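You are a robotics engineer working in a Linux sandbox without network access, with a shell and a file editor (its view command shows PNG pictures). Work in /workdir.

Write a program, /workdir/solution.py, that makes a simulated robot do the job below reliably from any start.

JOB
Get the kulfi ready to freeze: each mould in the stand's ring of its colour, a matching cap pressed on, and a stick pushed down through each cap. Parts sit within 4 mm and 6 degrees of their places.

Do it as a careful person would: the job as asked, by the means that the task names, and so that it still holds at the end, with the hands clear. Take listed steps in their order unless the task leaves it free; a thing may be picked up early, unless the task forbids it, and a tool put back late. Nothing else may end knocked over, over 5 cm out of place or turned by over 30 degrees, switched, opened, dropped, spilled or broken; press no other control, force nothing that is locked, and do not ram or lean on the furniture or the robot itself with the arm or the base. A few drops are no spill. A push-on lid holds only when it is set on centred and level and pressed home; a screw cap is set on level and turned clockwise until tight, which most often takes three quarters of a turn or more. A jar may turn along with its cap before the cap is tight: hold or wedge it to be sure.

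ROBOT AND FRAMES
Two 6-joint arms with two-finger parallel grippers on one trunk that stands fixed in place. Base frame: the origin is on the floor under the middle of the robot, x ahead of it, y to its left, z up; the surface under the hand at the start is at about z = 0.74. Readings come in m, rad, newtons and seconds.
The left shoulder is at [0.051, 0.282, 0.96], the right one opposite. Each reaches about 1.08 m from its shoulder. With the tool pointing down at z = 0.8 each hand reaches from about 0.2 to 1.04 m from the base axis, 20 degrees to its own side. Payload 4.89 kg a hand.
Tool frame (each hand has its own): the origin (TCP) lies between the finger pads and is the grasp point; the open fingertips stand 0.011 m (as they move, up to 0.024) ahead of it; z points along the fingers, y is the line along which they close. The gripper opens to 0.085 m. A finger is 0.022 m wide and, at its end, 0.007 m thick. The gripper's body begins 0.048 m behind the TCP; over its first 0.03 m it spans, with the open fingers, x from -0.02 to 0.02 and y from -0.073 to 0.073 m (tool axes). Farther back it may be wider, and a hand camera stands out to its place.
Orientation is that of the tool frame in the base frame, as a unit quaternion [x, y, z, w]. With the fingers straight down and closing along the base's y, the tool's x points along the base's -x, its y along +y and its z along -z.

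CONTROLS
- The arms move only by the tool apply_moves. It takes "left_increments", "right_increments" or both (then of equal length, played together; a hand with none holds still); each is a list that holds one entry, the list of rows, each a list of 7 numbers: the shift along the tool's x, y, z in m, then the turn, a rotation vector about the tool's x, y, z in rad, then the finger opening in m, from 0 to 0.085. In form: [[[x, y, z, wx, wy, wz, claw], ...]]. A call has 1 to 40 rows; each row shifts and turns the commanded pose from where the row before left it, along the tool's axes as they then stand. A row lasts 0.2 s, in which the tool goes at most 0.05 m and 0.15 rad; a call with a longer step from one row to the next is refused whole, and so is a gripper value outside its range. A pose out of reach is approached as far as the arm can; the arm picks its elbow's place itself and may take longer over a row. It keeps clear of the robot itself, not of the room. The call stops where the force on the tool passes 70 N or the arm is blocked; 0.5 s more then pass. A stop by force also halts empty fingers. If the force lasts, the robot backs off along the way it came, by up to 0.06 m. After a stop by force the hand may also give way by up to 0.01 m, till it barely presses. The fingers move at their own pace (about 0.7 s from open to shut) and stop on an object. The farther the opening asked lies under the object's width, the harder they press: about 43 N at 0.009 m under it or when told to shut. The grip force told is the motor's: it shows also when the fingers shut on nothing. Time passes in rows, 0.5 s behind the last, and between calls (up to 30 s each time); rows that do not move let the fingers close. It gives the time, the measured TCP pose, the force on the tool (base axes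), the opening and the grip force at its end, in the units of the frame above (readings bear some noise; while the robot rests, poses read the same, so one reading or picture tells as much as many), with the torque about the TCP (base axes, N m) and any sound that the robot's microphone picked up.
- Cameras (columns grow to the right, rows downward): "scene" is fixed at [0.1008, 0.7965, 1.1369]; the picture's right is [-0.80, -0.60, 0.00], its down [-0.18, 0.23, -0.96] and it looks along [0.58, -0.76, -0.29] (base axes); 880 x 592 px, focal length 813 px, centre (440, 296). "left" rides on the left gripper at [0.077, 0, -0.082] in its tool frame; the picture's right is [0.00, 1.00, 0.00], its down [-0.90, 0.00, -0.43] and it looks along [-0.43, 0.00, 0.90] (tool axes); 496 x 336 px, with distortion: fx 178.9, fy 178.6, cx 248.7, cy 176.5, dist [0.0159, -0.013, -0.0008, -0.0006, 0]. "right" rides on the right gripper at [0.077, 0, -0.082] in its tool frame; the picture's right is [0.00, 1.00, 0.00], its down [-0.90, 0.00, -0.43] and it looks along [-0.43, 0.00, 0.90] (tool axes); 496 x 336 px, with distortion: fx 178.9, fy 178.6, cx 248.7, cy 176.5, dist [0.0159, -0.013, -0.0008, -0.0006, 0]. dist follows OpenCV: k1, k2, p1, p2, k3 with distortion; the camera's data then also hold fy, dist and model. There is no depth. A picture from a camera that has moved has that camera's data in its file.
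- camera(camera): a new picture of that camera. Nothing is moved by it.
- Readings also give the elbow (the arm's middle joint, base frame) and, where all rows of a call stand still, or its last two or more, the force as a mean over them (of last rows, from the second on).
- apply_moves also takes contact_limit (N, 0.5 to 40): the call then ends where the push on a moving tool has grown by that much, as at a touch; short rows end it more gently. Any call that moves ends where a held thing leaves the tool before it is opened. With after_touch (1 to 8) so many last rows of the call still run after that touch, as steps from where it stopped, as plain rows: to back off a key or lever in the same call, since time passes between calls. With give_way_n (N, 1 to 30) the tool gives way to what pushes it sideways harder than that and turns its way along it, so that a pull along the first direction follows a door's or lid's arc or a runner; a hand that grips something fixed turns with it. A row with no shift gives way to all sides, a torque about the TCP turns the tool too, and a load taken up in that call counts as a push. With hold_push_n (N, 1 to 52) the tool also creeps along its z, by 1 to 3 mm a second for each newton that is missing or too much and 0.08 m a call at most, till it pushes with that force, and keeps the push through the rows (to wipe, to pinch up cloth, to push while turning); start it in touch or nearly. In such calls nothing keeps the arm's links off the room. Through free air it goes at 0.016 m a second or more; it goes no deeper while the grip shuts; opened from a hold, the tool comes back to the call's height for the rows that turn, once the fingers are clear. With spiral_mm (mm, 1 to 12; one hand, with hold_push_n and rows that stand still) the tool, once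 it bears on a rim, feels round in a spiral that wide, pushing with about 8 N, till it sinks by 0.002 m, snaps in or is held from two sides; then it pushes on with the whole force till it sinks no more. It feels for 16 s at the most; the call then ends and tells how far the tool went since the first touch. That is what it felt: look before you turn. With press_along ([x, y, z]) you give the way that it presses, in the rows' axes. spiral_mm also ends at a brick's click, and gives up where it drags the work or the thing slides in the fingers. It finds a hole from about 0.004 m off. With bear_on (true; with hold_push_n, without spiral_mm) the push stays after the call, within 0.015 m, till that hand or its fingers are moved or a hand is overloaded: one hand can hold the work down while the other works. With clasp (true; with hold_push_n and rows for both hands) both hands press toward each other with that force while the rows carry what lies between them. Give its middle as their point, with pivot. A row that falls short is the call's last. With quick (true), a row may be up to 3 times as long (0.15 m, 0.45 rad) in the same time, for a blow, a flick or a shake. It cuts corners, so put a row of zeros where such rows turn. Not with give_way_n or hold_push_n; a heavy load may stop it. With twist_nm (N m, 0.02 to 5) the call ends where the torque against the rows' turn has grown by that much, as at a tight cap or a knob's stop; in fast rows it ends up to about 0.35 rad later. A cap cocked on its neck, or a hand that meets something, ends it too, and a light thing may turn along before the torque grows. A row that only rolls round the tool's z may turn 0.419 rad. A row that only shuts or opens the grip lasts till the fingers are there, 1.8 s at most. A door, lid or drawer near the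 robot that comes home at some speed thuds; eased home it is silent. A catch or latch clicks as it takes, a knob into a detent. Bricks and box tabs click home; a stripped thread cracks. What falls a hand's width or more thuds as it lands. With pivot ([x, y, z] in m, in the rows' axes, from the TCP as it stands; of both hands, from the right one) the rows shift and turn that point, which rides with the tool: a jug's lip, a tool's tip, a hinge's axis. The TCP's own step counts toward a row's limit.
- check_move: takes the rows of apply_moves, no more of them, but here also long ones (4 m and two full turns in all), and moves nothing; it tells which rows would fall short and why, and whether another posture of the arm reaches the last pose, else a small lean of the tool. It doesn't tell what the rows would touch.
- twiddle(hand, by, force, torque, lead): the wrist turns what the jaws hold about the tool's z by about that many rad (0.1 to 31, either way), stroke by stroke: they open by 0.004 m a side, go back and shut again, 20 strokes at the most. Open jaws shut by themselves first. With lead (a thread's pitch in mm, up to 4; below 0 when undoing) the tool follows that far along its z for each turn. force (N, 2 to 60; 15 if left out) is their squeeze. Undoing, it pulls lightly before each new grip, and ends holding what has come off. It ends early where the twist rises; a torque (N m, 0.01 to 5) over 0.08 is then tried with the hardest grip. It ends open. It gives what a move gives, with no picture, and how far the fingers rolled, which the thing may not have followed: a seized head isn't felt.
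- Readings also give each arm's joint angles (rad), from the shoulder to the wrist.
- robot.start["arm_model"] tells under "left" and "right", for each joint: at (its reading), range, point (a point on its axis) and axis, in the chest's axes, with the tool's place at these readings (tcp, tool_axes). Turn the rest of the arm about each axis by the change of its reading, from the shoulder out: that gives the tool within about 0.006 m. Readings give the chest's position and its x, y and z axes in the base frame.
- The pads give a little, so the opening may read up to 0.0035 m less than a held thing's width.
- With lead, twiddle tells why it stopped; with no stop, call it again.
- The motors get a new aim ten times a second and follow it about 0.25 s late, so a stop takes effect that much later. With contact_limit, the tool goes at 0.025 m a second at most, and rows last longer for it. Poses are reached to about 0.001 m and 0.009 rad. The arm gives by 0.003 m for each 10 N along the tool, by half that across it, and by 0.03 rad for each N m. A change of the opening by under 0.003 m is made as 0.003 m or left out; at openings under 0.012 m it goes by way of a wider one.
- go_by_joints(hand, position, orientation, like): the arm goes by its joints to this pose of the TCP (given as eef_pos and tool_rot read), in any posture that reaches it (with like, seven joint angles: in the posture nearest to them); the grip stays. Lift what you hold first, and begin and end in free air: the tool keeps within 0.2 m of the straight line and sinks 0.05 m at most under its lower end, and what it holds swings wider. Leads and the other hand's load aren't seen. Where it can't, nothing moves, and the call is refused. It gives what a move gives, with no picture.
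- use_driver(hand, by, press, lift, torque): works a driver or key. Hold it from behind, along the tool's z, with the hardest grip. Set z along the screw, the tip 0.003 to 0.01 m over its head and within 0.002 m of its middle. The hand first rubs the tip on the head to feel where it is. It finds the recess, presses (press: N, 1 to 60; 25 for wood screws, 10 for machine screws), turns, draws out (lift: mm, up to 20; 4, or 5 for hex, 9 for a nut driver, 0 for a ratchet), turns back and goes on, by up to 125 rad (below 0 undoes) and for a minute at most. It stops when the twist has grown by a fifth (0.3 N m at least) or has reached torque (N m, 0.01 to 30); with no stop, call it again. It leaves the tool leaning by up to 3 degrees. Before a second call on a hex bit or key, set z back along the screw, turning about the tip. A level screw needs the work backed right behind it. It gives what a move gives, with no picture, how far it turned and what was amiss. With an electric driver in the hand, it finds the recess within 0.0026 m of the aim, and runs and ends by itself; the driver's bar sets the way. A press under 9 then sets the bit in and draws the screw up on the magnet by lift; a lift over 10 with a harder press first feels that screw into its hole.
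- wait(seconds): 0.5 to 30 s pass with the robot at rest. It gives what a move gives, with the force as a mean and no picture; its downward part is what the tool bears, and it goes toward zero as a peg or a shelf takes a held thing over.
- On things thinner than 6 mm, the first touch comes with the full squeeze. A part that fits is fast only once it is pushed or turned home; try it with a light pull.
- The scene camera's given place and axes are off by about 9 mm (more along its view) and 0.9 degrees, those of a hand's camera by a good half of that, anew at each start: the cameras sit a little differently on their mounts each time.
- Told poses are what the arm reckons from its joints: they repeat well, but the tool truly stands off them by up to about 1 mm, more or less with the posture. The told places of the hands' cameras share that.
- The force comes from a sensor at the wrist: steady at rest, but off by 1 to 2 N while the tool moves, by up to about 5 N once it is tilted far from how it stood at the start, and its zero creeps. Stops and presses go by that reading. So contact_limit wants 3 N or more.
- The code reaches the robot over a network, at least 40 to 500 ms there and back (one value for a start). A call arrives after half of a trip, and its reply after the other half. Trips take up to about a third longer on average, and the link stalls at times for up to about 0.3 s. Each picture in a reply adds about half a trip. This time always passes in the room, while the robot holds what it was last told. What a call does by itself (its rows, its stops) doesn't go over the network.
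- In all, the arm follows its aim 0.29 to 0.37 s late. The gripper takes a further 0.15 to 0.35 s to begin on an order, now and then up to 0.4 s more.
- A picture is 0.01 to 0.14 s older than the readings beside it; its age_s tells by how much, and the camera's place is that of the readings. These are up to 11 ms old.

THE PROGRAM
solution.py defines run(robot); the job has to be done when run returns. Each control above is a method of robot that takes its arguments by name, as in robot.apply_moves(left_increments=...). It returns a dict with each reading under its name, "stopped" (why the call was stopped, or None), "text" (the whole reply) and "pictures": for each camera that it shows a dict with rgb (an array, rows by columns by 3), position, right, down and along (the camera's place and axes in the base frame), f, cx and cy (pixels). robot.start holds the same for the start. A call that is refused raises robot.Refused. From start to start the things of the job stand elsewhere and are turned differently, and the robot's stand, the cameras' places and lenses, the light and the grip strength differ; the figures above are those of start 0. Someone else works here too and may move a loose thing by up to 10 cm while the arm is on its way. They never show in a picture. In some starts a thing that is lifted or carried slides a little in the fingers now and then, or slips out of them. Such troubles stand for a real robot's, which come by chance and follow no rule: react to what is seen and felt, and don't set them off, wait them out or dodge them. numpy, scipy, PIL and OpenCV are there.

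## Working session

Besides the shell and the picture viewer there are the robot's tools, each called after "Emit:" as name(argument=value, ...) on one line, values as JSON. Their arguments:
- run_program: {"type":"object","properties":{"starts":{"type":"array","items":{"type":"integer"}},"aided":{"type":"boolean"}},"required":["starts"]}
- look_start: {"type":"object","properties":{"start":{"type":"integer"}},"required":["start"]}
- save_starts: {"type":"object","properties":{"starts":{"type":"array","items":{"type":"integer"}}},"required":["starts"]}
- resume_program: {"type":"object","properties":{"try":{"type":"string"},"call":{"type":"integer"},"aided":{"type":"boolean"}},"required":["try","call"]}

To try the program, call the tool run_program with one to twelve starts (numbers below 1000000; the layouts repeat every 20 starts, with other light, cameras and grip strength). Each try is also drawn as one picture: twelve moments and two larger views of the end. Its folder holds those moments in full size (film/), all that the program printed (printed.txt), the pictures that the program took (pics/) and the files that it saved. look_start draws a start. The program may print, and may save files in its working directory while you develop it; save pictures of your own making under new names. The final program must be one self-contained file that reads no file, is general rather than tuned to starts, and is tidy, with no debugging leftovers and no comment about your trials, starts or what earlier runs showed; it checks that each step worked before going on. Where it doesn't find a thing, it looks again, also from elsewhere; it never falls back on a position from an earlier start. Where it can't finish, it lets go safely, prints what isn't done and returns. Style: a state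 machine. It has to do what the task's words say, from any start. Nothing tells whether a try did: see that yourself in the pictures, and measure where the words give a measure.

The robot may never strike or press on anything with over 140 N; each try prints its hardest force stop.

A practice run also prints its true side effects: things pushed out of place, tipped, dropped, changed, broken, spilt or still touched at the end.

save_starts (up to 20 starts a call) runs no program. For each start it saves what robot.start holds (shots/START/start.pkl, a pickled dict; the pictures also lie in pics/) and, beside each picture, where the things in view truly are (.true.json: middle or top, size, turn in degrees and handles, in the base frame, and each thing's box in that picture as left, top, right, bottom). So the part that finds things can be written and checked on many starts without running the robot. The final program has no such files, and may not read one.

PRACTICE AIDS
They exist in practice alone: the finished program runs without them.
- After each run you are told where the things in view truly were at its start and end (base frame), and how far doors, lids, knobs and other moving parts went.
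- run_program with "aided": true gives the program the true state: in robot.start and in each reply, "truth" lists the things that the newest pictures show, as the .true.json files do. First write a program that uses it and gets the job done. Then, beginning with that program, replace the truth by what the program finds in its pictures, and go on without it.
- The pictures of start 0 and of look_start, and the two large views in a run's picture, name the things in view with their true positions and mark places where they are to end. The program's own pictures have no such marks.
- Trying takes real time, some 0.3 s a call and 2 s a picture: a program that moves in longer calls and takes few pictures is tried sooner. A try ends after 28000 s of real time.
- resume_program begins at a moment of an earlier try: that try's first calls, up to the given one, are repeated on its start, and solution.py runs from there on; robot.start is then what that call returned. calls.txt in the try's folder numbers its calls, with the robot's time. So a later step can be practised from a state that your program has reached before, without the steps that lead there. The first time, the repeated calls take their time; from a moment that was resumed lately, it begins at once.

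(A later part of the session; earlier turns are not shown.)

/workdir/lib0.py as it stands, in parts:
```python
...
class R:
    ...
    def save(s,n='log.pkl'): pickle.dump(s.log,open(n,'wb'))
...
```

Emit:
run_program(starts=[304,305,306,307,308,309,310,311,312,313,314,315])

```text
start 304: the program ran to its end; ended at 1439 s after 564 calls; force stops 0; side effects: none; picture: runs/025_start304/film.png
truly, at the start (base frame, m): round kulfi stand middle [0.581, 0.185, 0.79], turned -89.0 degrees; green kulfi mould middle [0.536, 0.522, 0.795], turned -89.0 degrees; kulfi stick middle [0.691, -0.005, 0.81], turned -91.0 degrees; orange kulfi mould middle [0.623, 0.449, 0.795], turned -89.0 degrees; kulfi stick middle [0.69, -0.041, 0.81], turned -91.0 degrees; pink kulfi mould middle [0.539, 0.372, 0.795], turned -89.0 degrees; kulfi stick middle [0.69, -0.077, 0.81], turned -91.0 degrees; green kulfi mould middle [0.538, 0.447, 0.795], turned -89.0 degrees; kulfi stick middle [0.689, -0.113, 0.81], turned -91.0 degrees; orange kulfi mould middle [0.624, 0.374, 0.795], turned -89.0 degrees; kulfi stick middle [0.688, -0.148, 0.81], turned -91.0 degrees; pink kulfi mould middle [0.621, 0.524, 0.795], turned -89.0 degrees; kulfi stick middle [0.687, -0.184, 0.81], turned -91.0 degrees; green kulfi cap middle [0.482, -0.211, 0.755], turned 66.0 degrees; orange kulfi cap middle [0.641, 0.005, 0.758], turned -67.0 degrees; pink kulfi cap middle [0.532, -0.114, 0.758], turned 70.0 degrees
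truly, at the end (base frame, m): round kulfi stand middle [0.582, 0.184, 0.79], turned -94.0 degrees; green kulfi mould middle [0.585, 0.245, 0.795], turned -155.0 degrees; kulfi stick middle [0.53, 0.219, 0.838], turned -116.0 degrees; orange kulfi mould middle [0.531, 0.219, 0.795], turned 179.0 degrees; kulfi stick middle [0.632, 0.151, 0.839], turned -122.0 degrees; pink kulfi mould middle [0.526, 0.155, 0.795], turned -54.0 degrees; kulfi stick middle [0.527, 0.156, 0.838], turned -115.0 degrees; green kulfi mould middle [0.578, 0.121, 0.795], turned -142.0 degrees; kulfi stick middle [0.636, 0.212, 0.838], turned -70.0 degrees; orange kulfi mould middle [0.633, 0.151, 0.795], turned -128.0 degrees; kulfi stick middle [0.577, 0.121, 0.838], turned -129.0 degrees; pink kulfi mould middle [0.636, 0.212, 0.795], turned -153.0 degrees; kulfi stick middle [0.585, 0.245, 0.838], turned -60.0 degrees; green kulfi cap middle [0.585, 0.245, 0.844], turned 136.0 degrees; orange kulfi cap middle [0.531, 0.219, 0.844], turned 63.0 degrees; pink kulfi cap middle [0.636, 0.212, 0.844], turned 80.0 degrees
Done: six moulds seated, capped and given sticks.

start 305: the program ran to its end; ended at 4842 s after 2466 calls; force stops 0; side effects: none; picture: runs/025_start305/film.png
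truly, at the start (base frame, m): round kulfi stand middle [0.688, 0.147, 0.79], turned -87.0 degrees; green kulfi mould middle [0.634, 0.465, 0.795], turned -86.0 degrees; kulfi stick middle [0.79, -0.05, 0.81], turned -90.0 degrees; orange kulfi mould middle [0.725, 0.397, 0.795], turned -86.0 degrees; kulfi stick middle [0.79, -0.086, 0.81], turned -90.0 degrees; pink kulfi mould middle [0.646, 0.315, 0.795], turned -86.0 degrees; kulfi stick middle [0.79, -0.122, 0.81], turned -90.0 degrees; green kulfi mould middle [0.64, 0.39, 0.795], turned -86.0 degrees; kulfi stick middle [0.79, -0.158, 0.81], turned -90.0 degrees; orange kulfi mould middle [0.73, 0.322, 0.795], turned -86.0 degrees; kulfi stick middle [0.79, -0.194, 0.81], turned -90.0 degrees; pink kulfi mould middle [0.719, 0.471, 0.795], turned -86.0 degrees; kulfi stick middle [0.79, -0.23, 0.81], turned -90.0 degrees; green kulfi cap middle [0.837, -0.173, 0.755], turned 82.0 degrees; orange kulfi cap middle [0.718, -0.007, 0.755], turned 5.0 degrees; pink kulfi cap middle [0.792, 0.0, 0.754], turned 89.0 degrees
truly, at the end (base frame, m): round kulfi stand middle [0.692, 0.15, 0.79], turned -86.0 degrees; green kulfi mould middle [0.687, 0.211, 0.795], turned -80.0 degrees; kulfi stick middle [0.743, 0.183, 0.838], turned -46.0 degrees; orange kulfi mould middle [0.748, 0.122, 0.795], turned -174.0 degrees; kulfi stick middle [0.748, 0.123, 0.838], turned -48.0 degrees; pink kulfi mould middle [0.64, 0.114, 0.795], turned -60.0 degrees; kulfi stick middle [0.687, 0.21, 0.838], turned -52.0 degrees; green kulfi mould middle [0.695, 0.088, 0.795], turned -124.0 degrees; kulfi stick middle [0.695, 0.087, 0.838], turned -130.0 degrees; orange kulfi mould middle [0.635, 0.176, 0.795], turned -146.0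 degrees; kulfi stick middle [0.639, 0.114, 0.838], turned -123.0 degrees; pink kulfi mould middle [0.743, 0.183, 0.795], turned -155.0 degrees; kulfi stick middle [0.634, 0.176, 0.838], turned -57.0 degrees; green kulfi cap middle [0.687, 0.211, 0.844], turned 57.0 degrees; orange kulfi cap middle [0.748, 0.122, 0.844], turned -86.0 degrees; pink kulfi cap middle [0.743, 0.183, 0.844], turned 25.0 degrees
check: the stand is not to be seen
grasp: the fingers did not close on the stick
nudge: the hand met something while it pushed the stick
examine: the stick does not stand where it was seen
examine: the stick does not stand where it was seen
grasp: the fingers did not close on the stick
grasp: the fingers did not close on the stick
grasp: the fingers did not close on the stick
examine: the stick does not stand where it was seen
examine: the stick does not stand where it was seen
examine: the stick does not stand where it was seen
examine: the stick does not stand where it was seen
grasp: the fingers did not close on the stick
examine: the stick does not stand where it was seen
examine: the stick does not stand where it was seen
examine: the stick does not stand where it was seen
grasp: the fingers did not close on the stick
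examine: the stick does not stand where it was seen
examine: the stick does not stand where it was seen
Not done: pink ring 1 has no stick

start 306: the program ran to its end; ended at 1296 s after 587 calls; force stops 0; side effects: none; picture: runs/025_start306/film.png
truly, at the start (base frame, m): round kulfi stand middle [0.545, 0.139, 0.79], turned -99.0 degrees; green kulfi mould middle [0.554, 0.469, 0.795], turned -92.0 degrees; kulfi stick middle [0.69, -0.05, 0.81], turned -90.0 degrees; orange kulfi mould middle [0.635, 0.39, 0.795], turned -92.0 degrees; kulfi stick middle [0.69, -0.086, 0.81], turned -90.0 degrees; pink kulfi mould middle [0.547, 0.319, 0.795], turned -92.0 degrees; kulfi stick middle [0.69, -0.122, 0.81], turned -90.0 degrees; green kulfi mould middle [0.55, 0.394, 0.795], turned -92.0 degrees; kulfi stick middle [0.69, -0.158, 0.81], turned -90.0 degrees; orange kulfi mould middle [0.632, 0.315, 0.795], turned -92.0 degrees; kulfi stick middle [0.69, -0.194, 0.81], turned -90.0 degrees; pink kulfi mould middle [0.638, 0.465, 0.795], turned -92.0 degrees; kulfi stick middle [0.69, -0.23, 0.81], turned -90.0 degrees; green kulfi cap middle [0.504, -0.234, 0.758], turned -145.0 degrees; orange kulfi cap middle [0.608, -0.016, 0.757], turned -99.0 degrees; pink kulfi cap middle [0.527, -0.14, 0.758], turned 90.0 degrees
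truly, at the end (base frame, m): round kulfi stand middle [0.548, 0.139, 0.79], turned -101.0 degrees; green kulfi mould middle [0.56, 0.198, 0.795], turned 175.0 degrees; kulfi stick middle [0.605, 0.157, 0.838], turned -119.0 degrees; orange kulfi mould middle [0.593, 0.097, 0.795], turned -47.0 degrees; kulfi stick middle [0.534, 0.077, 0.838], turned -131.0 degrees; pink kulfi mould middle [0.489, 0.119, 0.795], turned -63.0 degrees; kulfi stick middle [0.593, 0.096, 0.838], turned -71.0 degrees; green kulfi mould middle [0.534, 0.078, 0.795], turned -139.0 degrees; kulfi stick middle [0.501, 0.179, 0.838], turned -118.0 degrees; orange kulfi mould middle [0.501, 0.179, 0.795], turned -23.0 degrees; kulfi stick middle [0.559, 0.198, 0.838], turned -119.0 degrees; pink kulfi mould middle [0.606, 0.158, 0.795], turned -153.0 degrees; kulfi stick middle [0.488, 0.119, 0.838], turned -55.0 degrees; green kulfi cap middle [0.56, 0.198, 0.844], turned -116.0 degrees; orange kulfi cap middle [0.501, 0.179, 0.844], turned -105.0 degrees; pink kulfi cap middle [0.606, 0.158, 0.844], turned 111.0 degrees
set_down: the part slipped out of the right hand
check: the green cap is not seen in its ring
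grasp: the part slipped out of the left hand
Done: six moulds seated, capped and given sticks.

start 307: the program ran to its end; ended at 1205 s after 590 calls; force stops 0; side effects: none; picture: runs/025_start307/film.png
truly, at the start (base frame, m): round kulfi stand middle [0.549, 0.223, 0.79], turned -99.0 degrees; green kulfi mould middle [0.542, 0.56, 0.795], turned -90.0 degrees; kulfi stick middle [0.677, 0.056, 0.81], turned -89.0 degrees; orange kulfi mould middle [0.627, 0.485, 0.795], turned -90.0 degrees; kulfi stick middle [0.677, 0.02, 0.81], turned -89.0 degrees; pink kulfi mould middle [0.542, 0.41, 0.795], turned -90.0 degrees; kulfi stick middle [0.678, -0.016, 0.81], turned -89.0 degrees; green kulfi mould middle [0.542, 0.485, 0.795], turned -90.0 degrees; kulfi stick middle [0.678, -0.052, 0.81], turned -89.0 degrees; orange kulfi mould middle [0.627, 0.41, 0.795], turned -90.0 degrees; kulfi stick middle [0.679, -0.088, 0.81], turned -89.0 degrees; pink kulfi mould middle [0.627, 0.56, 0.795], turned -90.0 degrees; kulfi stick middle [0.679, -0.124, 0.81], turned -89.0 degrees; green kulfi cap middle [0.498, -0.116, 0.758], turned -60.0 degrees; orange kulfi cap middle [0.63, 0.045, 0.758], turned 73.0 degrees; pink kulfi cap middle [0.515, -0.036, 0.758], turned 91.0 degrees
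truly, at the end (base frame, m): round kulfi stand middle [0.55, 0.224, 0.79], turned -99.0 degrees; green kulfi mould middle [0.541, 0.163, 0.795], turned 179.0 degrees; kulfi stick middle [0.492, 0.202, 0.838], turned -117.0 degrees; orange kulfi mould middle [0.599, 0.184, 0.795], turned -91.0 degrees; kulfi stick middle [0.599, 0.183, 0.838], turned -121.0 degrees; pink kulfi mould middle [0.492, 0.203, 0.795], turned -71.0 degrees; kulfi stick middle [0.54, 0.162, 0.838], turned -118.0 degrees; green kulfi mould middle [0.56, 0.284, 0.795], turned -148.0 degrees; kulfi stick middle [0.501, 0.261, 0.838], turned -109.0 degrees; orange kulfi mould middle [0.501, 0.262, 0.795], turned -44.0 degrees; kulfi stick middle [0.607, 0.244, 0.838], turned -126.0 degrees; pink kulfi mould middle [0.607, 0.245, 0.795], turned -152.0 degrees; kulfi stick middle [0.56, 0.283, 0.838], turned -60.0 degrees; green kulfi cap middle [0.541, 0.163, 0.844], turned -79.0 degrees; orange kulfi cap middle [0.501, 0.262, 0.844], turned 157.0 degrees; pink kulfi cap middle [0.492, 0.203, 0.844], turned 152.0 degrees
examine: the green cap does not stand where it was seen
Done: six moulds seated, capped and given sticks.

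start 308: the program ran to its end; ended at 1097 s after 513 calls; force stops 0; side effects: none; picture: runs/025_start308/film.png
truly, at the start (base frame, m): round kulfi stand middle [0.617, 0.224, 0.79], turned -86.0 degrees; green kulfi mould middle [0.589, 0.568, 0.795], turned -90.0 degrees; kulfi stick middle [0.764, 0.049, 0.81], turned -92.0 degrees; orange kulfi mould middle [0.674, 0.494, 0.795], turned -90.0 degrees; kulfi stick middle [0.763, 0.013, 0.81], turned -92.0 degrees; pink kulfi mould middle [0.59, 0.418, 0.795], turned -90.0 degrees; kulfi stick middle [0.762, -0.023, 0.81], turned -92.0 degrees; green kulfi mould middle [0.589, 0.493, 0.795], turned -90.0 degrees; kulfi stick middle [0.762, -0.059, 0.81], turned -92.0 degrees; orange kulfi mould middle [0.675, 0.419, 0.795], turned -90.0 degrees; kulfi stick middle [0.761, -0.095, 0.81], turned -92.0 degrees; pink kulfi mould middle [0.674, 0.569, 0.795], turned -90.0 degrees; kulfi stick middle [0.76, -0.131, 0.81], turned -92.0 degrees; green kulfi cap middle [0.571, -0.157, 0.756], turned 139.0 degrees; orange kulfi cap middle [0.681, 0.039, 0.758], turned 88.0 degrees; pink kulfi cap middle [0.563, -0.036, 0.758], turned 58.0 degrees
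truly, at the end (base frame, m): round kulfi stand middle [0.616, 0.226, 0.79], turned -89.0 degrees; green kulfi mould middle [0.614, 0.289, 0.795], turned 177.0 degrees; kulfi stick middle [0.617, 0.166, 0.838], turned -58.0 degrees; orange kulfi mould middle [0.67, 0.196, 0.795], turned -45.0 degrees; kulfi stick middle [0.562, 0.196, 0.838], turned -27.0 degrees; pink kulfi mould middle [0.562, 0.195, 0.795], turned -57.0 degrees; kulfi stick middle [0.67, 0.196, 0.838], turned -20.0 degrees; green kulfi mould middle [0.617, 0.165, 0.795], turned -141.0 degrees; kulfi stick middle [0.669, 0.259, 0.838], turned -13.0 degrees; orange kulfi mould middle [0.562, 0.257, 0.795], turned 9.0 degrees; kulfi stick middle [0.562, 0.258, 0.838], turned -28.0 degrees; pink kulfi mould middle [0.669, 0.259, 0.795], turned -137.0 degrees; kulfi stick middle [0.614, 0.289, 0.838], turned -67.0 degrees; green kulfi cap middle [0.614, 0.289, 0.844], turned -158.0 degrees; orange kulfi cap middle [0.562, 0.257, 0.844], turned -167.0 degrees; pink kulfi cap middle [0.562, 0.195, 0.844], turned 159.0 degrees
Done: six moulds seated, capped and given sticks.

start 309: the program ran to its end; ended at 1058 s after 559 calls; force stops 0; side effects: none; picture: runs/025_start309/film.png
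truly, at the start (base frame, m): round kulfi stand middle [0.585, 0.23, 0.79], turned -96.0 degrees; green kulfi mould middle [0.542, 0.56, 0.795], turned -90.0 degrees; kulfi stick middle [0.682, 0.047, 0.81], turned -90.0 degrees; orange kulfi mould middle [0.627, 0.485, 0.795], turned -90.0 degrees; kulfi stick middle [0.682, 0.011, 0.81], turned -90.0 degrees; pink kulfi mould middle [0.542, 0.41, 0.795], turned -90.0 degrees; kulfi stick middle [0.683, -0.025, 0.81], turned -90.0 degrees; green kulfi mould middle [0.542, 0.485, 0.795], turned -90.0 degrees; kulfi stick middle [0.683, -0.061, 0.81], turned -90.0 degrees; orange kulfi mould middle [0.627, 0.41, 0.795], turned -90.0 degrees; kulfi stick middle [0.683, -0.097, 0.81], turned -90.0 degrees; pink kulfi mould middle [0.627, 0.56, 0.795], turned -90.0 degrees; kulfi stick middle [0.684, -0.133, 0.81], turned -90.0 degrees; green kulfi cap middle [0.498, -0.137, 0.758], turned -127.0 degrees; orange kulfi cap middle [0.627, 0.054, 0.758], turned 49.0 degrees; pink kulfi cap middle [0.505, -0.051, 0.758], turned 36.0 degrees
truly, at the end (base frame, m): round kulfi stand middle [0.586, 0.23, 0.79], turned -96.0 degrees; green kulfi mould middle [0.579, 0.169, 0.795], turned -178.0 degrees; kulfi stick middle [0.578, 0.169, 0.838], turned -108.0 degrees; orange kulfi mould middle [0.534, 0.265, 0.795], turned -77.0 degrees; kulfi stick middle [0.592, 0.291, 0.838], turned -72.0 degrees; pink kulfi mould middle [0.528, 0.204, 0.795], turned -71.0 degrees; kulfi stick middle [0.527, 0.204, 0.838], turned -114.0 degrees; green kulfi mould middle [0.592, 0.29, 0.795], turned -143.0 degrees; kulfi stick middle [0.534, 0.265, 0.838], turned -110.0 degrees; orange kulfi mould middle [0.635, 0.195, 0.795], turned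 -6.0 degrees; kulfi stick middle [0.643, 0.255, 0.838], turned -52.0 degrees; pink kulfi mould middle [0.643, 0.256, 0.795], turned -151.0 degrees; kulfi stick middle [0.635, 0.195, 0.838], turned -127.0 degrees; green kulfi cap middle [0.592, 0.29, 0.844], turned -86.0 degrees; orange kulfi cap middle [0.534, 0.265, 0.844], turned 5.0 degrees; pink kulfi cap middle [0.643, 0.256, 0.844], turned 61.0 degrees
grasp: the part slipped out of the left hand
push_stick: the stick missed the hole in the cap
Done: six moulds seated, capped and given sticks.

start 310: the program ran to its end; ended at 1114 s after 538 calls; force stops 0; side effects: none; picture: runs/025_start310/film.png
truly, at the start (base frame, m): round kulfi stand middle [0.547, 0.118, 0.79], turned -102.0 degrees; green kulfi mould middle [0.542, 0.46, 0.795], turned -90.0 degrees; kulfi stick middle [0.69, -0.05, 0.81], turned -90.0 degrees; orange kulfi mould middle [0.627, 0.385, 0.795], turned -90.0 degrees; kulfi stick middle [0.69, -0.086, 0.81], turned -90.0 degrees; pink kulfi mould middle [0.542, 0.31, 0.795], turned -90.0 degrees; kulfi stick middle [0.69, -0.122, 0.81], turned -90.0 degrees; green kulfi mould middle [0.542, 0.385, 0.795], turned -90.0 degrees; kulfi stick middle [0.69, -0.158, 0.81], turned -90.0 degrees; orange kulfi mould middle [0.627, 0.31, 0.795], turned -90.0 degrees; kulfi stick middle [0.69, -0.194, 0.81], turned -90.0 degrees; pink kulfi mould middle [0.627, 0.46, 0.795], turned -90.0 degrees; kulfi stick middle [0.69, -0.23, 0.81], turned -90.0 degrees; green kulfi cap middle [0.501, -0.218, 0.758], turned 177.0 degrees; orange kulfi cap middle [0.489, -0.045, 0.758], turned 159.0 degrees; pink kulfi cap middle [0.498, -0.14, 0.758], turned -69.0 degrees
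truly, at the end (base frame, m): round kulfi stand middle [0.549, 0.119, 0.79], turned -105.0 degrees; green kulfi mould middle [0.564, 0.179, 0.795], turned -143.0 degrees; kulfi stick middle [0.565, 0.178, 0.838], turned -116.0 degrees; orange kulfi mould middle [0.592, 0.075, 0.795], turned -63.0 degrees; kulfi stick middle [0.593, 0.075, 0.838], turned -75.0 degrees; pink kulfi mould middle [0.488, 0.104, 0.795], turned -61.0 degrees; kulfi stick middle [0.487, 0.103, 0.838], turned -125.0 degrees; green kulfi mould middle [0.531, 0.059, 0.795], turned -98.0 degrees; kulfi stick middle [0.505, 0.162, 0.838], turned -119.0 degrees; orange kulfi mould middle [0.505, 0.163, 0.795], turned -23.0 degrees; kulfi stick middle [0.531, 0.058, 0.838], turned -65.0 degrees; pink kulfi mould middle [0.609, 0.135, 0.795], turned -172.0 degrees; kulfi stick middle [0.608, 0.135, 0.838], turned -121.0 degrees; green kulfi cap middle [0.564, 0.179, 0.844], turned -155.0 degrees; orange kulfi cap middle [0.505, 0.163, 0.844], turned 163.0 degrees; pink kulfi cap middle [0.609, 0.135, 0.844], turned -68.0 degrees
push_stick: the stick missed the hole in the cap
Done: six moulds seated, capped and given sticks.

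start 311: the program ran to its end; ended at 1522 s after 675 calls; force stops 0; side effects: none; picture: runs/025_start311/film.png
truly, at the start (base frame, m): round kulfi stand middle [0.715, 0.308, 0.79], turned -92.0 degrees; green kulfi mould middle [0.694, 0.615, 0.795], turned -88.0 degrees; kulfi stick middle [0.84, 0.1, 0.81], turned -90.0 degrees; orange kulfi mould middle [0.783, 0.544, 0.795], turned -88.0 degrees; kulfi stick middle [0.84, 0.064, 0.81], turned -90.0 degrees; pink kulfi mould middle [0.701, 0.465, 0.795], turned -88.0 degrees; kulfi stick middle [0.84, 0.028, 0.81], turned -90.0 degrees; green kulfi mould middle [0.698, 0.54, 0.795], turned -88.0 degrees; kulfi stick middle [0.84, -0.008, 0.81], turned -90.0 degrees; orange kulfi mould middle [0.786, 0.469, 0.795], turned -88.0 degrees; kulfi stick middle [0.84, -0.044, 0.81], turned -90.0 degrees; pink kulfi mould middle [0.779, 0.619, 0.795], turned -88.0 degrees; kulfi stick middle [0.84, -0.08, 0.81], turned -90.0 degrees; green kulfi cap middle [0.664, -0.081, 0.758], turned 102.0 degrees; orange kulfi cap middle [0.762, 0.125, 0.758], turned 26.0 degrees; pink kulfi cap middle [0.677, 0.01, 0.758], turned 90.0 degrees
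truly, at the end (base frame, m): round kulfi stand middle [0.718, 0.309, 0.79], turned -96.0 degrees; green kulfi mould middle [0.709, 0.247, 0.795], turned 175.0 degrees; kulfi stick middle [0.709, 0.247, 0.838], turned -22.0 degrees; orange kulfi mould middle [0.667, 0.346, 0.795], turned -171.0 degrees; kulfi stick middle [0.723, 0.371, 0.838], turned -25.0 degrees; pink kulfi mould middle [0.775, 0.334, 0.795], turned -90.0 degrees; kulfi stick middle [0.661, 0.284, 0.838], turned -31.0 degrees; green kulfi mould middle [0.724, 0.371, 0.795], turned -113.0 degrees; kulfi stick middle [0.775, 0.333, 0.838], turned -23.0 degrees; orange kulfi mould middle [0.767, 0.273, 0.795], turned -127.0 degrees; kulfi stick middle [0.767, 0.272, 0.838], turned -26.0 degrees; pink kulfi mould middle [0.662, 0.285, 0.795], turned -138.0 degrees; kulfi stick middle [0.666, 0.347, 0.838], turned 106.0 degrees; green kulfi cap middle [0.724, 0.371, 0.844], turned 138.0 degrees; orange kulfi cap middle [0.767, 0.273, 0.844], turned 56.0 degrees; pink kulfi cap middle [0.662, 0.285, 0.844], turned 99.0 degrees
seat_mould: the green mould did not come to rest in its ring
carry: the held green mould is not to be seen
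carry: the held green mould is not to be seen
carry: the held green mould is not to be seen
carry: the held green mould is not to be seen
grasp: the part slipped out of the left hand
carry: the part slipped out of the left hand
check: the stick is not seen in its ring
Done: six moulds seated, capped and given sticks.

start 312: the program ran to its end; ended at 3455 s after 1824 calls; force stops 0; side effects: none; picture: runs/025_start312/film.png
truly, at the start (base frame, m): round kulfi stand middle [0.725, 0.187, 0.79], turned -91.0 degrees; green kulfi mould middle [0.692, 0.51, 0.795], turned -90.0 degrees; kulfi stick middle [0.845, -0.005, 0.81], turned -91.0 degrees; orange kulfi mould middle [0.777, 0.435, 0.795], turned -90.0 degrees; kulfi stick middle [0.844, -0.041, 0.81], turned -91.0 degrees; pink kulfi mould middle [0.692, 0.36, 0.795], turned -90.0 degrees; kulfi stick middle [0.844, -0.077, 0.81], turned -91.0 degrees; green kulfi mould middle [0.692, 0.435, 0.795], turned -90.0 degrees; kulfi stick middle [0.843, -0.113, 0.81], turned -91.0 degrees; orange kulfi mould middle [0.777, 0.36, 0.795], turned -90.0 degrees; kulfi stick middle [0.843, -0.148, 0.81], turned -91.0 degrees; pink kulfi mould middle [0.777, 0.51, 0.795], turned -90.0 degrees; kulfi stick middle [0.842, -0.184, 0.81], turned -91.0 degrees; green kulfi cap middle [0.624, -0.195, 0.755], turned 113.0 degrees; orange kulfi cap middle [0.796, -0.02, 0.758], turned 156.0 degrees; pink kulfi cap middle [0.664, -0.058, 0.758], turned 174.0 degrees
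truly, at the end (base frame, m): round kulfi stand middle [0.726, 0.187, 0.79], turned -91.0 degrees; green kulfi mould middle [0.725, 0.124, 0.795], turned -166.0 degrees; kulfi stick middle [0.781, 0.217, 0.838], turned -33.0 degrees; orange kulfi mould middle [0.672, 0.219, 0.795], turned -92.0 degrees; kulfi stick middle [0.726, 0.249, 0.838], turned -29.0 degrees; pink kulfi mould middle [0.671, 0.156, 0.795], turned -65.0 degrees; kulfi stick middle [0.778, 0.156, 0.838], turned -61.0 degrees; green kulfi mould middle [0.727, 0.25, 0.795], turned -137.0 degrees; kulfi stick middle [0.671, 0.156, 0.838], turned -129.0 degrees; orange kulfi mould middle [0.779, 0.156, 0.795], turned -45.0 degrees; kulfi stick middle [0.672, 0.218, 0.839], turned -64.0 degrees; pink kulfi mould middle [0.781, 0.217, 0.795], turned -143.0 degrees; kulfi stick middle [0.724, 0.124, 0.838], turned -113.0 degrees; green kulfi cap middle [0.727, 0.25, 0.844], turned 115.0 degrees; orange kulfi cap middle [0.779, 0.156, 0.844], turned -133.0 degrees; pink kulfi cap middle [0.781, 0.217, 0.844], turned -166.0 degrees
check: the stand is not to be seen
examine: the stick does not stand where it was seen
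examine: the stick does not stand where it was seen
examine: the stick does not stand where it was seen
examine: the stick does not stand where it was seen
examine: the stick does not stand where it was seen
examine: the stick does not stand where it was seen
examine: the stick does not stand where it was seen
grasp: the fingers did not close on the stick
examine: the stick does not stand where it was seen
grasp: the fingers did not close on the stick
examine: the stick does not stand where it was seen
examine: the stick does not stand where it was seen
examine: the stick does not stand where it was seen
examine: the stick does not stand where it was seen
examine: the stick does not stand where it was seen
examine: the stick does not stand where it was seen
examine: the stick does not stand where it was seen
Not done: pink ring 1 has no stick

start 313: the program ran to its end; ended at 1040 s after 509 calls; force stops 0; side effects: none; picture: runs/025_start313/film.png
truly, at the start (base frame, m): round kulfi stand middle [0.601, 0.154, 0.79], turned -97.0 degrees; green kulfi mould middle [0.592, 0.51, 0.795], turned -90.0 degrees; kulfi stick middle [0.739, -0.004, 0.81], turned -90.0 degrees; orange kulfi mould middle [0.677, 0.435, 0.795], turned -90.0 degrees; kulfi stick middle [0.739, -0.04, 0.81], turned -90.0 degrees; pink kulfi mould middle [0.592, 0.36, 0.795], turned -90.0 degrees; kulfi stick middle [0.739, -0.076, 0.81], turned -90.0 degrees; green kulfi mould middle [0.592, 0.435, 0.795], turned -90.0 degrees; kulfi stick middle [0.739, -0.112, 0.81], turned -90.0 degrees; orange kulfi mould middle [0.677, 0.36, 0.795], turned -90.0 degrees; kulfi stick middle [0.739, -0.148, 0.81], turned -90.0 degrees; pink kulfi mould middle [0.677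, 0.51, 0.795], turned -90.0 degrees; kulfi stick middle [0.739, -0.184, 0.81], turned -90.0 degrees; green kulfi cap middle [0.563, -0.172, 0.758], turned 30.0 degrees; orange kulfi cap middle [0.641, -0.004, 0.758], turned 109.0 degrees; pink kulfi cap middle [0.531, -0.09, 0.757], turned -77.0 degrees
truly, at the end (base frame, m): round kulfi stand middle [0.599, 0.156, 0.79], turned -100.0 degrees; green kulfi mould middle [0.609, 0.216, 0.795], turned -141.0 degrees; kulfi stick middle [0.588, 0.094, 0.838], turned -122.0 degrees; orange kulfi mould middle [0.647, 0.116, 0.795], turned -63.0 degrees; kulfi stick middle [0.551, 0.195, 0.839], turned -113.0 degrees; pink kulfi mould middle [0.542, 0.134, 0.795], turned -118.0 degrees; kulfi stick middle [0.609, 0.215, 0.838], turned -67.0 degrees; green kulfi mould middle [0.589, 0.095, 0.795], turned 174.0 degrees; kulfi stick middle [0.646, 0.115, 0.838], turned -133.0 degrees; orange kulfi mould middle [0.552, 0.195, 0.795], turned -8.0 degrees; kulfi stick middle [0.656, 0.178, 0.838], turned -67.0 degrees; pink kulfi mould middle [0.656, 0.177, 0.795], turned -154.0 degrees; kulfi stick middle [0.541, 0.134, 0.838], turned -120.0 degrees; green kulfi cap middle [0.609, 0.216, 0.844], turned 54.0 degrees; orange kulfi cap middle [0.552, 0.195, 0.844], turned 116.0 degrees; pink kulfi cap middle [0.542, 0.134, 0.844], turned -49.0 degrees
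Done: six moulds seated, capped and given sticks.

start 314: the program ran to its end; ended at 1350 s after 634 calls; force stops 0; side effects: none; picture: runs/025_start314/film.png
truly, at the start (base frame, m): round kulfi stand middle [0.614, 0.16, 0.79], turned -78.0 degrees; green kulfi mould middle [0.591, 0.518, 0.795], turned -89.0 degrees; kulfi stick middle [0.722, -0.007, 0.81], turned -78.0 degrees; orange kulfi mould middle [0.677, 0.444, 0.795], turned -89.0 degrees; kulfi stick middle [0.73, -0.042, 0.81], turned -78.0 degrees; pink kulfi mould middle [0.593, 0.368, 0.795], turned -89.0 degrees; kulfi stick middle [0.738, -0.078, 0.81], turned -78.0 degrees; green kulfi mould middle [0.592, 0.443, 0.795], turned -89.0 degrees; kulfi stick middle [0.745, -0.113, 0.81], turned -78.0 degrees; orange kulfi mould middle [0.678, 0.369, 0.795], turned -89.0 degrees; kulfi stick middle [0.753, -0.148, 0.81], turned -78.0 degrees; pink kulfi mould middle [0.676, 0.519, 0.795], turned -89.0 degrees; kulfi stick middle [0.761, -0.183, 0.81], turned -78.0 degrees; green kulfi cap middle [0.599, -0.206, 0.758], turned 102.0 degrees; orange kulfi cap middle [0.677, -0.031, 0.758], turned -160.0 degrees; pink kulfi cap middle [0.546, -0.139, 0.758], turned 16.0 degrees
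truly, at the end (base frame, m): round kulfi stand middle [0.62, 0.164, 0.79], turned -84.0 degrees; green kulfi mould middle [0.612, 0.226, 0.795], turned -170.0 degrees; kulfi stick middle [0.612, 0.226, 0.838], turned -34.0 degrees; orange kulfi mould middle [0.676, 0.14, 0.795], turned 178.0 degrees; pink kulfi mould middle [0.57, 0.128, 0.795], turned -91.0 degrees; kulfi stick middle [0.669, 0.201, 0.838], turned -16.0 degrees; green kulfi mould middle [0.625, 0.103, 0.795], turned -160.0 degrees; kulfi stick middle [0.625, 0.103, 0.838], turned -71.0 degrees; orange kulfi mould middle [0.563, 0.189, 0.795], turned -153.0 degrees; kulfi stick middle [0.57, 0.128, 0.838], turned -53.0 degrees; pink kulfi mould middle [0.669, 0.201, 0.795], turned -140.0 degrees; kulfi stick middle [0.675, 0.14, 0.838], turned -77.0 degrees; green kulfi cap middle [0.625, 0.103, 0.844], turned 64.0 degrees; orange kulfi cap middle [0.676, 0.14, 0.844], turned -50.0 degrees; pink kulfi cap middle [0.669, 0.201, 0.844], turned 22.0 degrees; green kulfi cap middle [0.612, 0.226, 0.844], turned -143.0 degrees
grasp: the part slipped out of the left hand
examine: the green cap does not stand where it was seen
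grasp: the part slipped out of the right hand
Done: six moulds seated, capped and given sticks.

start 315: the program ran to its end; ended at 1028 s after 509 calls; force stops 0; side effects: none; picture: runs/025_start315/film.png
truly, at the start (base frame, m): round kulfi stand middle [0.611, 0.178, 0.79], turned -107.0 degrees; green kulfi mould middle [0.592, 0.51, 0.795], turned -90.0 degrees; kulfi stick middle [0.751, 0.001, 0.81], turned -89.0 degrees; orange kulfi mould middle [0.677, 0.435, 0.795], turned -90.0 degrees; kulfi stick middle [0.751, -0.035, 0.81], turned -89.0 degrees; pink kulfi mould middle [0.592, 0.36, 0.795], turned -90.0 degrees; kulfi stick middle [0.752, -0.071, 0.81], turned -89.0 degrees; green kulfi mould middle [0.592, 0.435, 0.795], turned -90.0 degrees; kulfi stick middle [0.752, -0.107, 0.81], turned -89.0 degrees; orange kulfi mould middle [0.677, 0.36, 0.795], turned -90.0 degrees; kulfi stick middle [0.753, -0.143, 0.81], turned -89.0 degrees; pink kulfi mould middle [0.677, 0.51, 0.795], turned -90.0 degrees; kulfi stick middle [0.753, -0.179, 0.81], turned -89.0 degrees; green kulfi cap middle [0.565, -0.215, 0.756], turned 95.0 degrees; orange kulfi cap middle [0.695, 0.011, 0.758], turned 152.0 degrees; pink kulfi cap middle [0.554, -0.083, 0.758], turned -122.0 degrees
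truly, at the end (base frame, m): round kulfi stand middle [0.612, 0.179, 0.79], turned -108.0 degrees; green kulfi mould middle [0.63, 0.238, 0.795], turned 167.0 degrees; kulfi stick middle [0.569, 0.225, 0.838], turned -114.0 degrees; orange kulfi mould middle [0.653, 0.132, 0.795], turned -59.0 degrees; kulfi stick middle [0.672, 0.191, 0.838], turned -73.0 degrees; pink kulfi mould middle [0.551, 0.165, 0.795], turned -67.0 degrees; kulfi stick middle [0.592, 0.12, 0.838], turned -130.0 degrees; green kulfi mould middle [0.592, 0.12, 0.795], turned -152.0 degrees; kulfi stick middle [0.652, 0.132, 0.838], turned -114.0 degrees; orange kulfi mould middle [0.569, 0.225, 0.795], turned -17.0 degrees; kulfi stick middle [0.551, 0.164, 0.838], turned -121.0 degrees; pink kulfi mould middle [0.673, 0.191, 0.795], turned -163.0 degrees; kulfi stick middle [0.63, 0.238, 0.838], turned -59.0 degrees; green kulfi cap middle [0.63, 0.238, 0.844], turned 90.0 degrees; orange kulfi cap middle [0.653, 0.132, 0.844], turned 112.0 degrees; pink kulfi cap middle [0.673, 0.191, 0.844], turned -111.0 degrees
Done: six moulds seated, capped and given sticks.
```

```bash
cd /workdir; cmp solution.py solution_v8_final.py && echo same; python3 - <<'E'
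from PIL import Image
import glob
d='runs/025_start314/pics/'
fs=sorted(glob.glob(d+'*.png'),key=lambda f:int(f.split('/')[-1].split('_')[0]))[-6:]
print([f.split('/')[-1] for f in fs])
W=Image.new('RGB',(3*496,2*336))
for i,f in enumerate(fs): W.paste(Image.open(f),((i%3)*496,(i//3)*336))
W.save('/tmp/v314.png')
E
```

```text
same
['683_left.png', '685_left.png', '687_left.png', '689_left.png', '691_left.png', '693_left.png']
```

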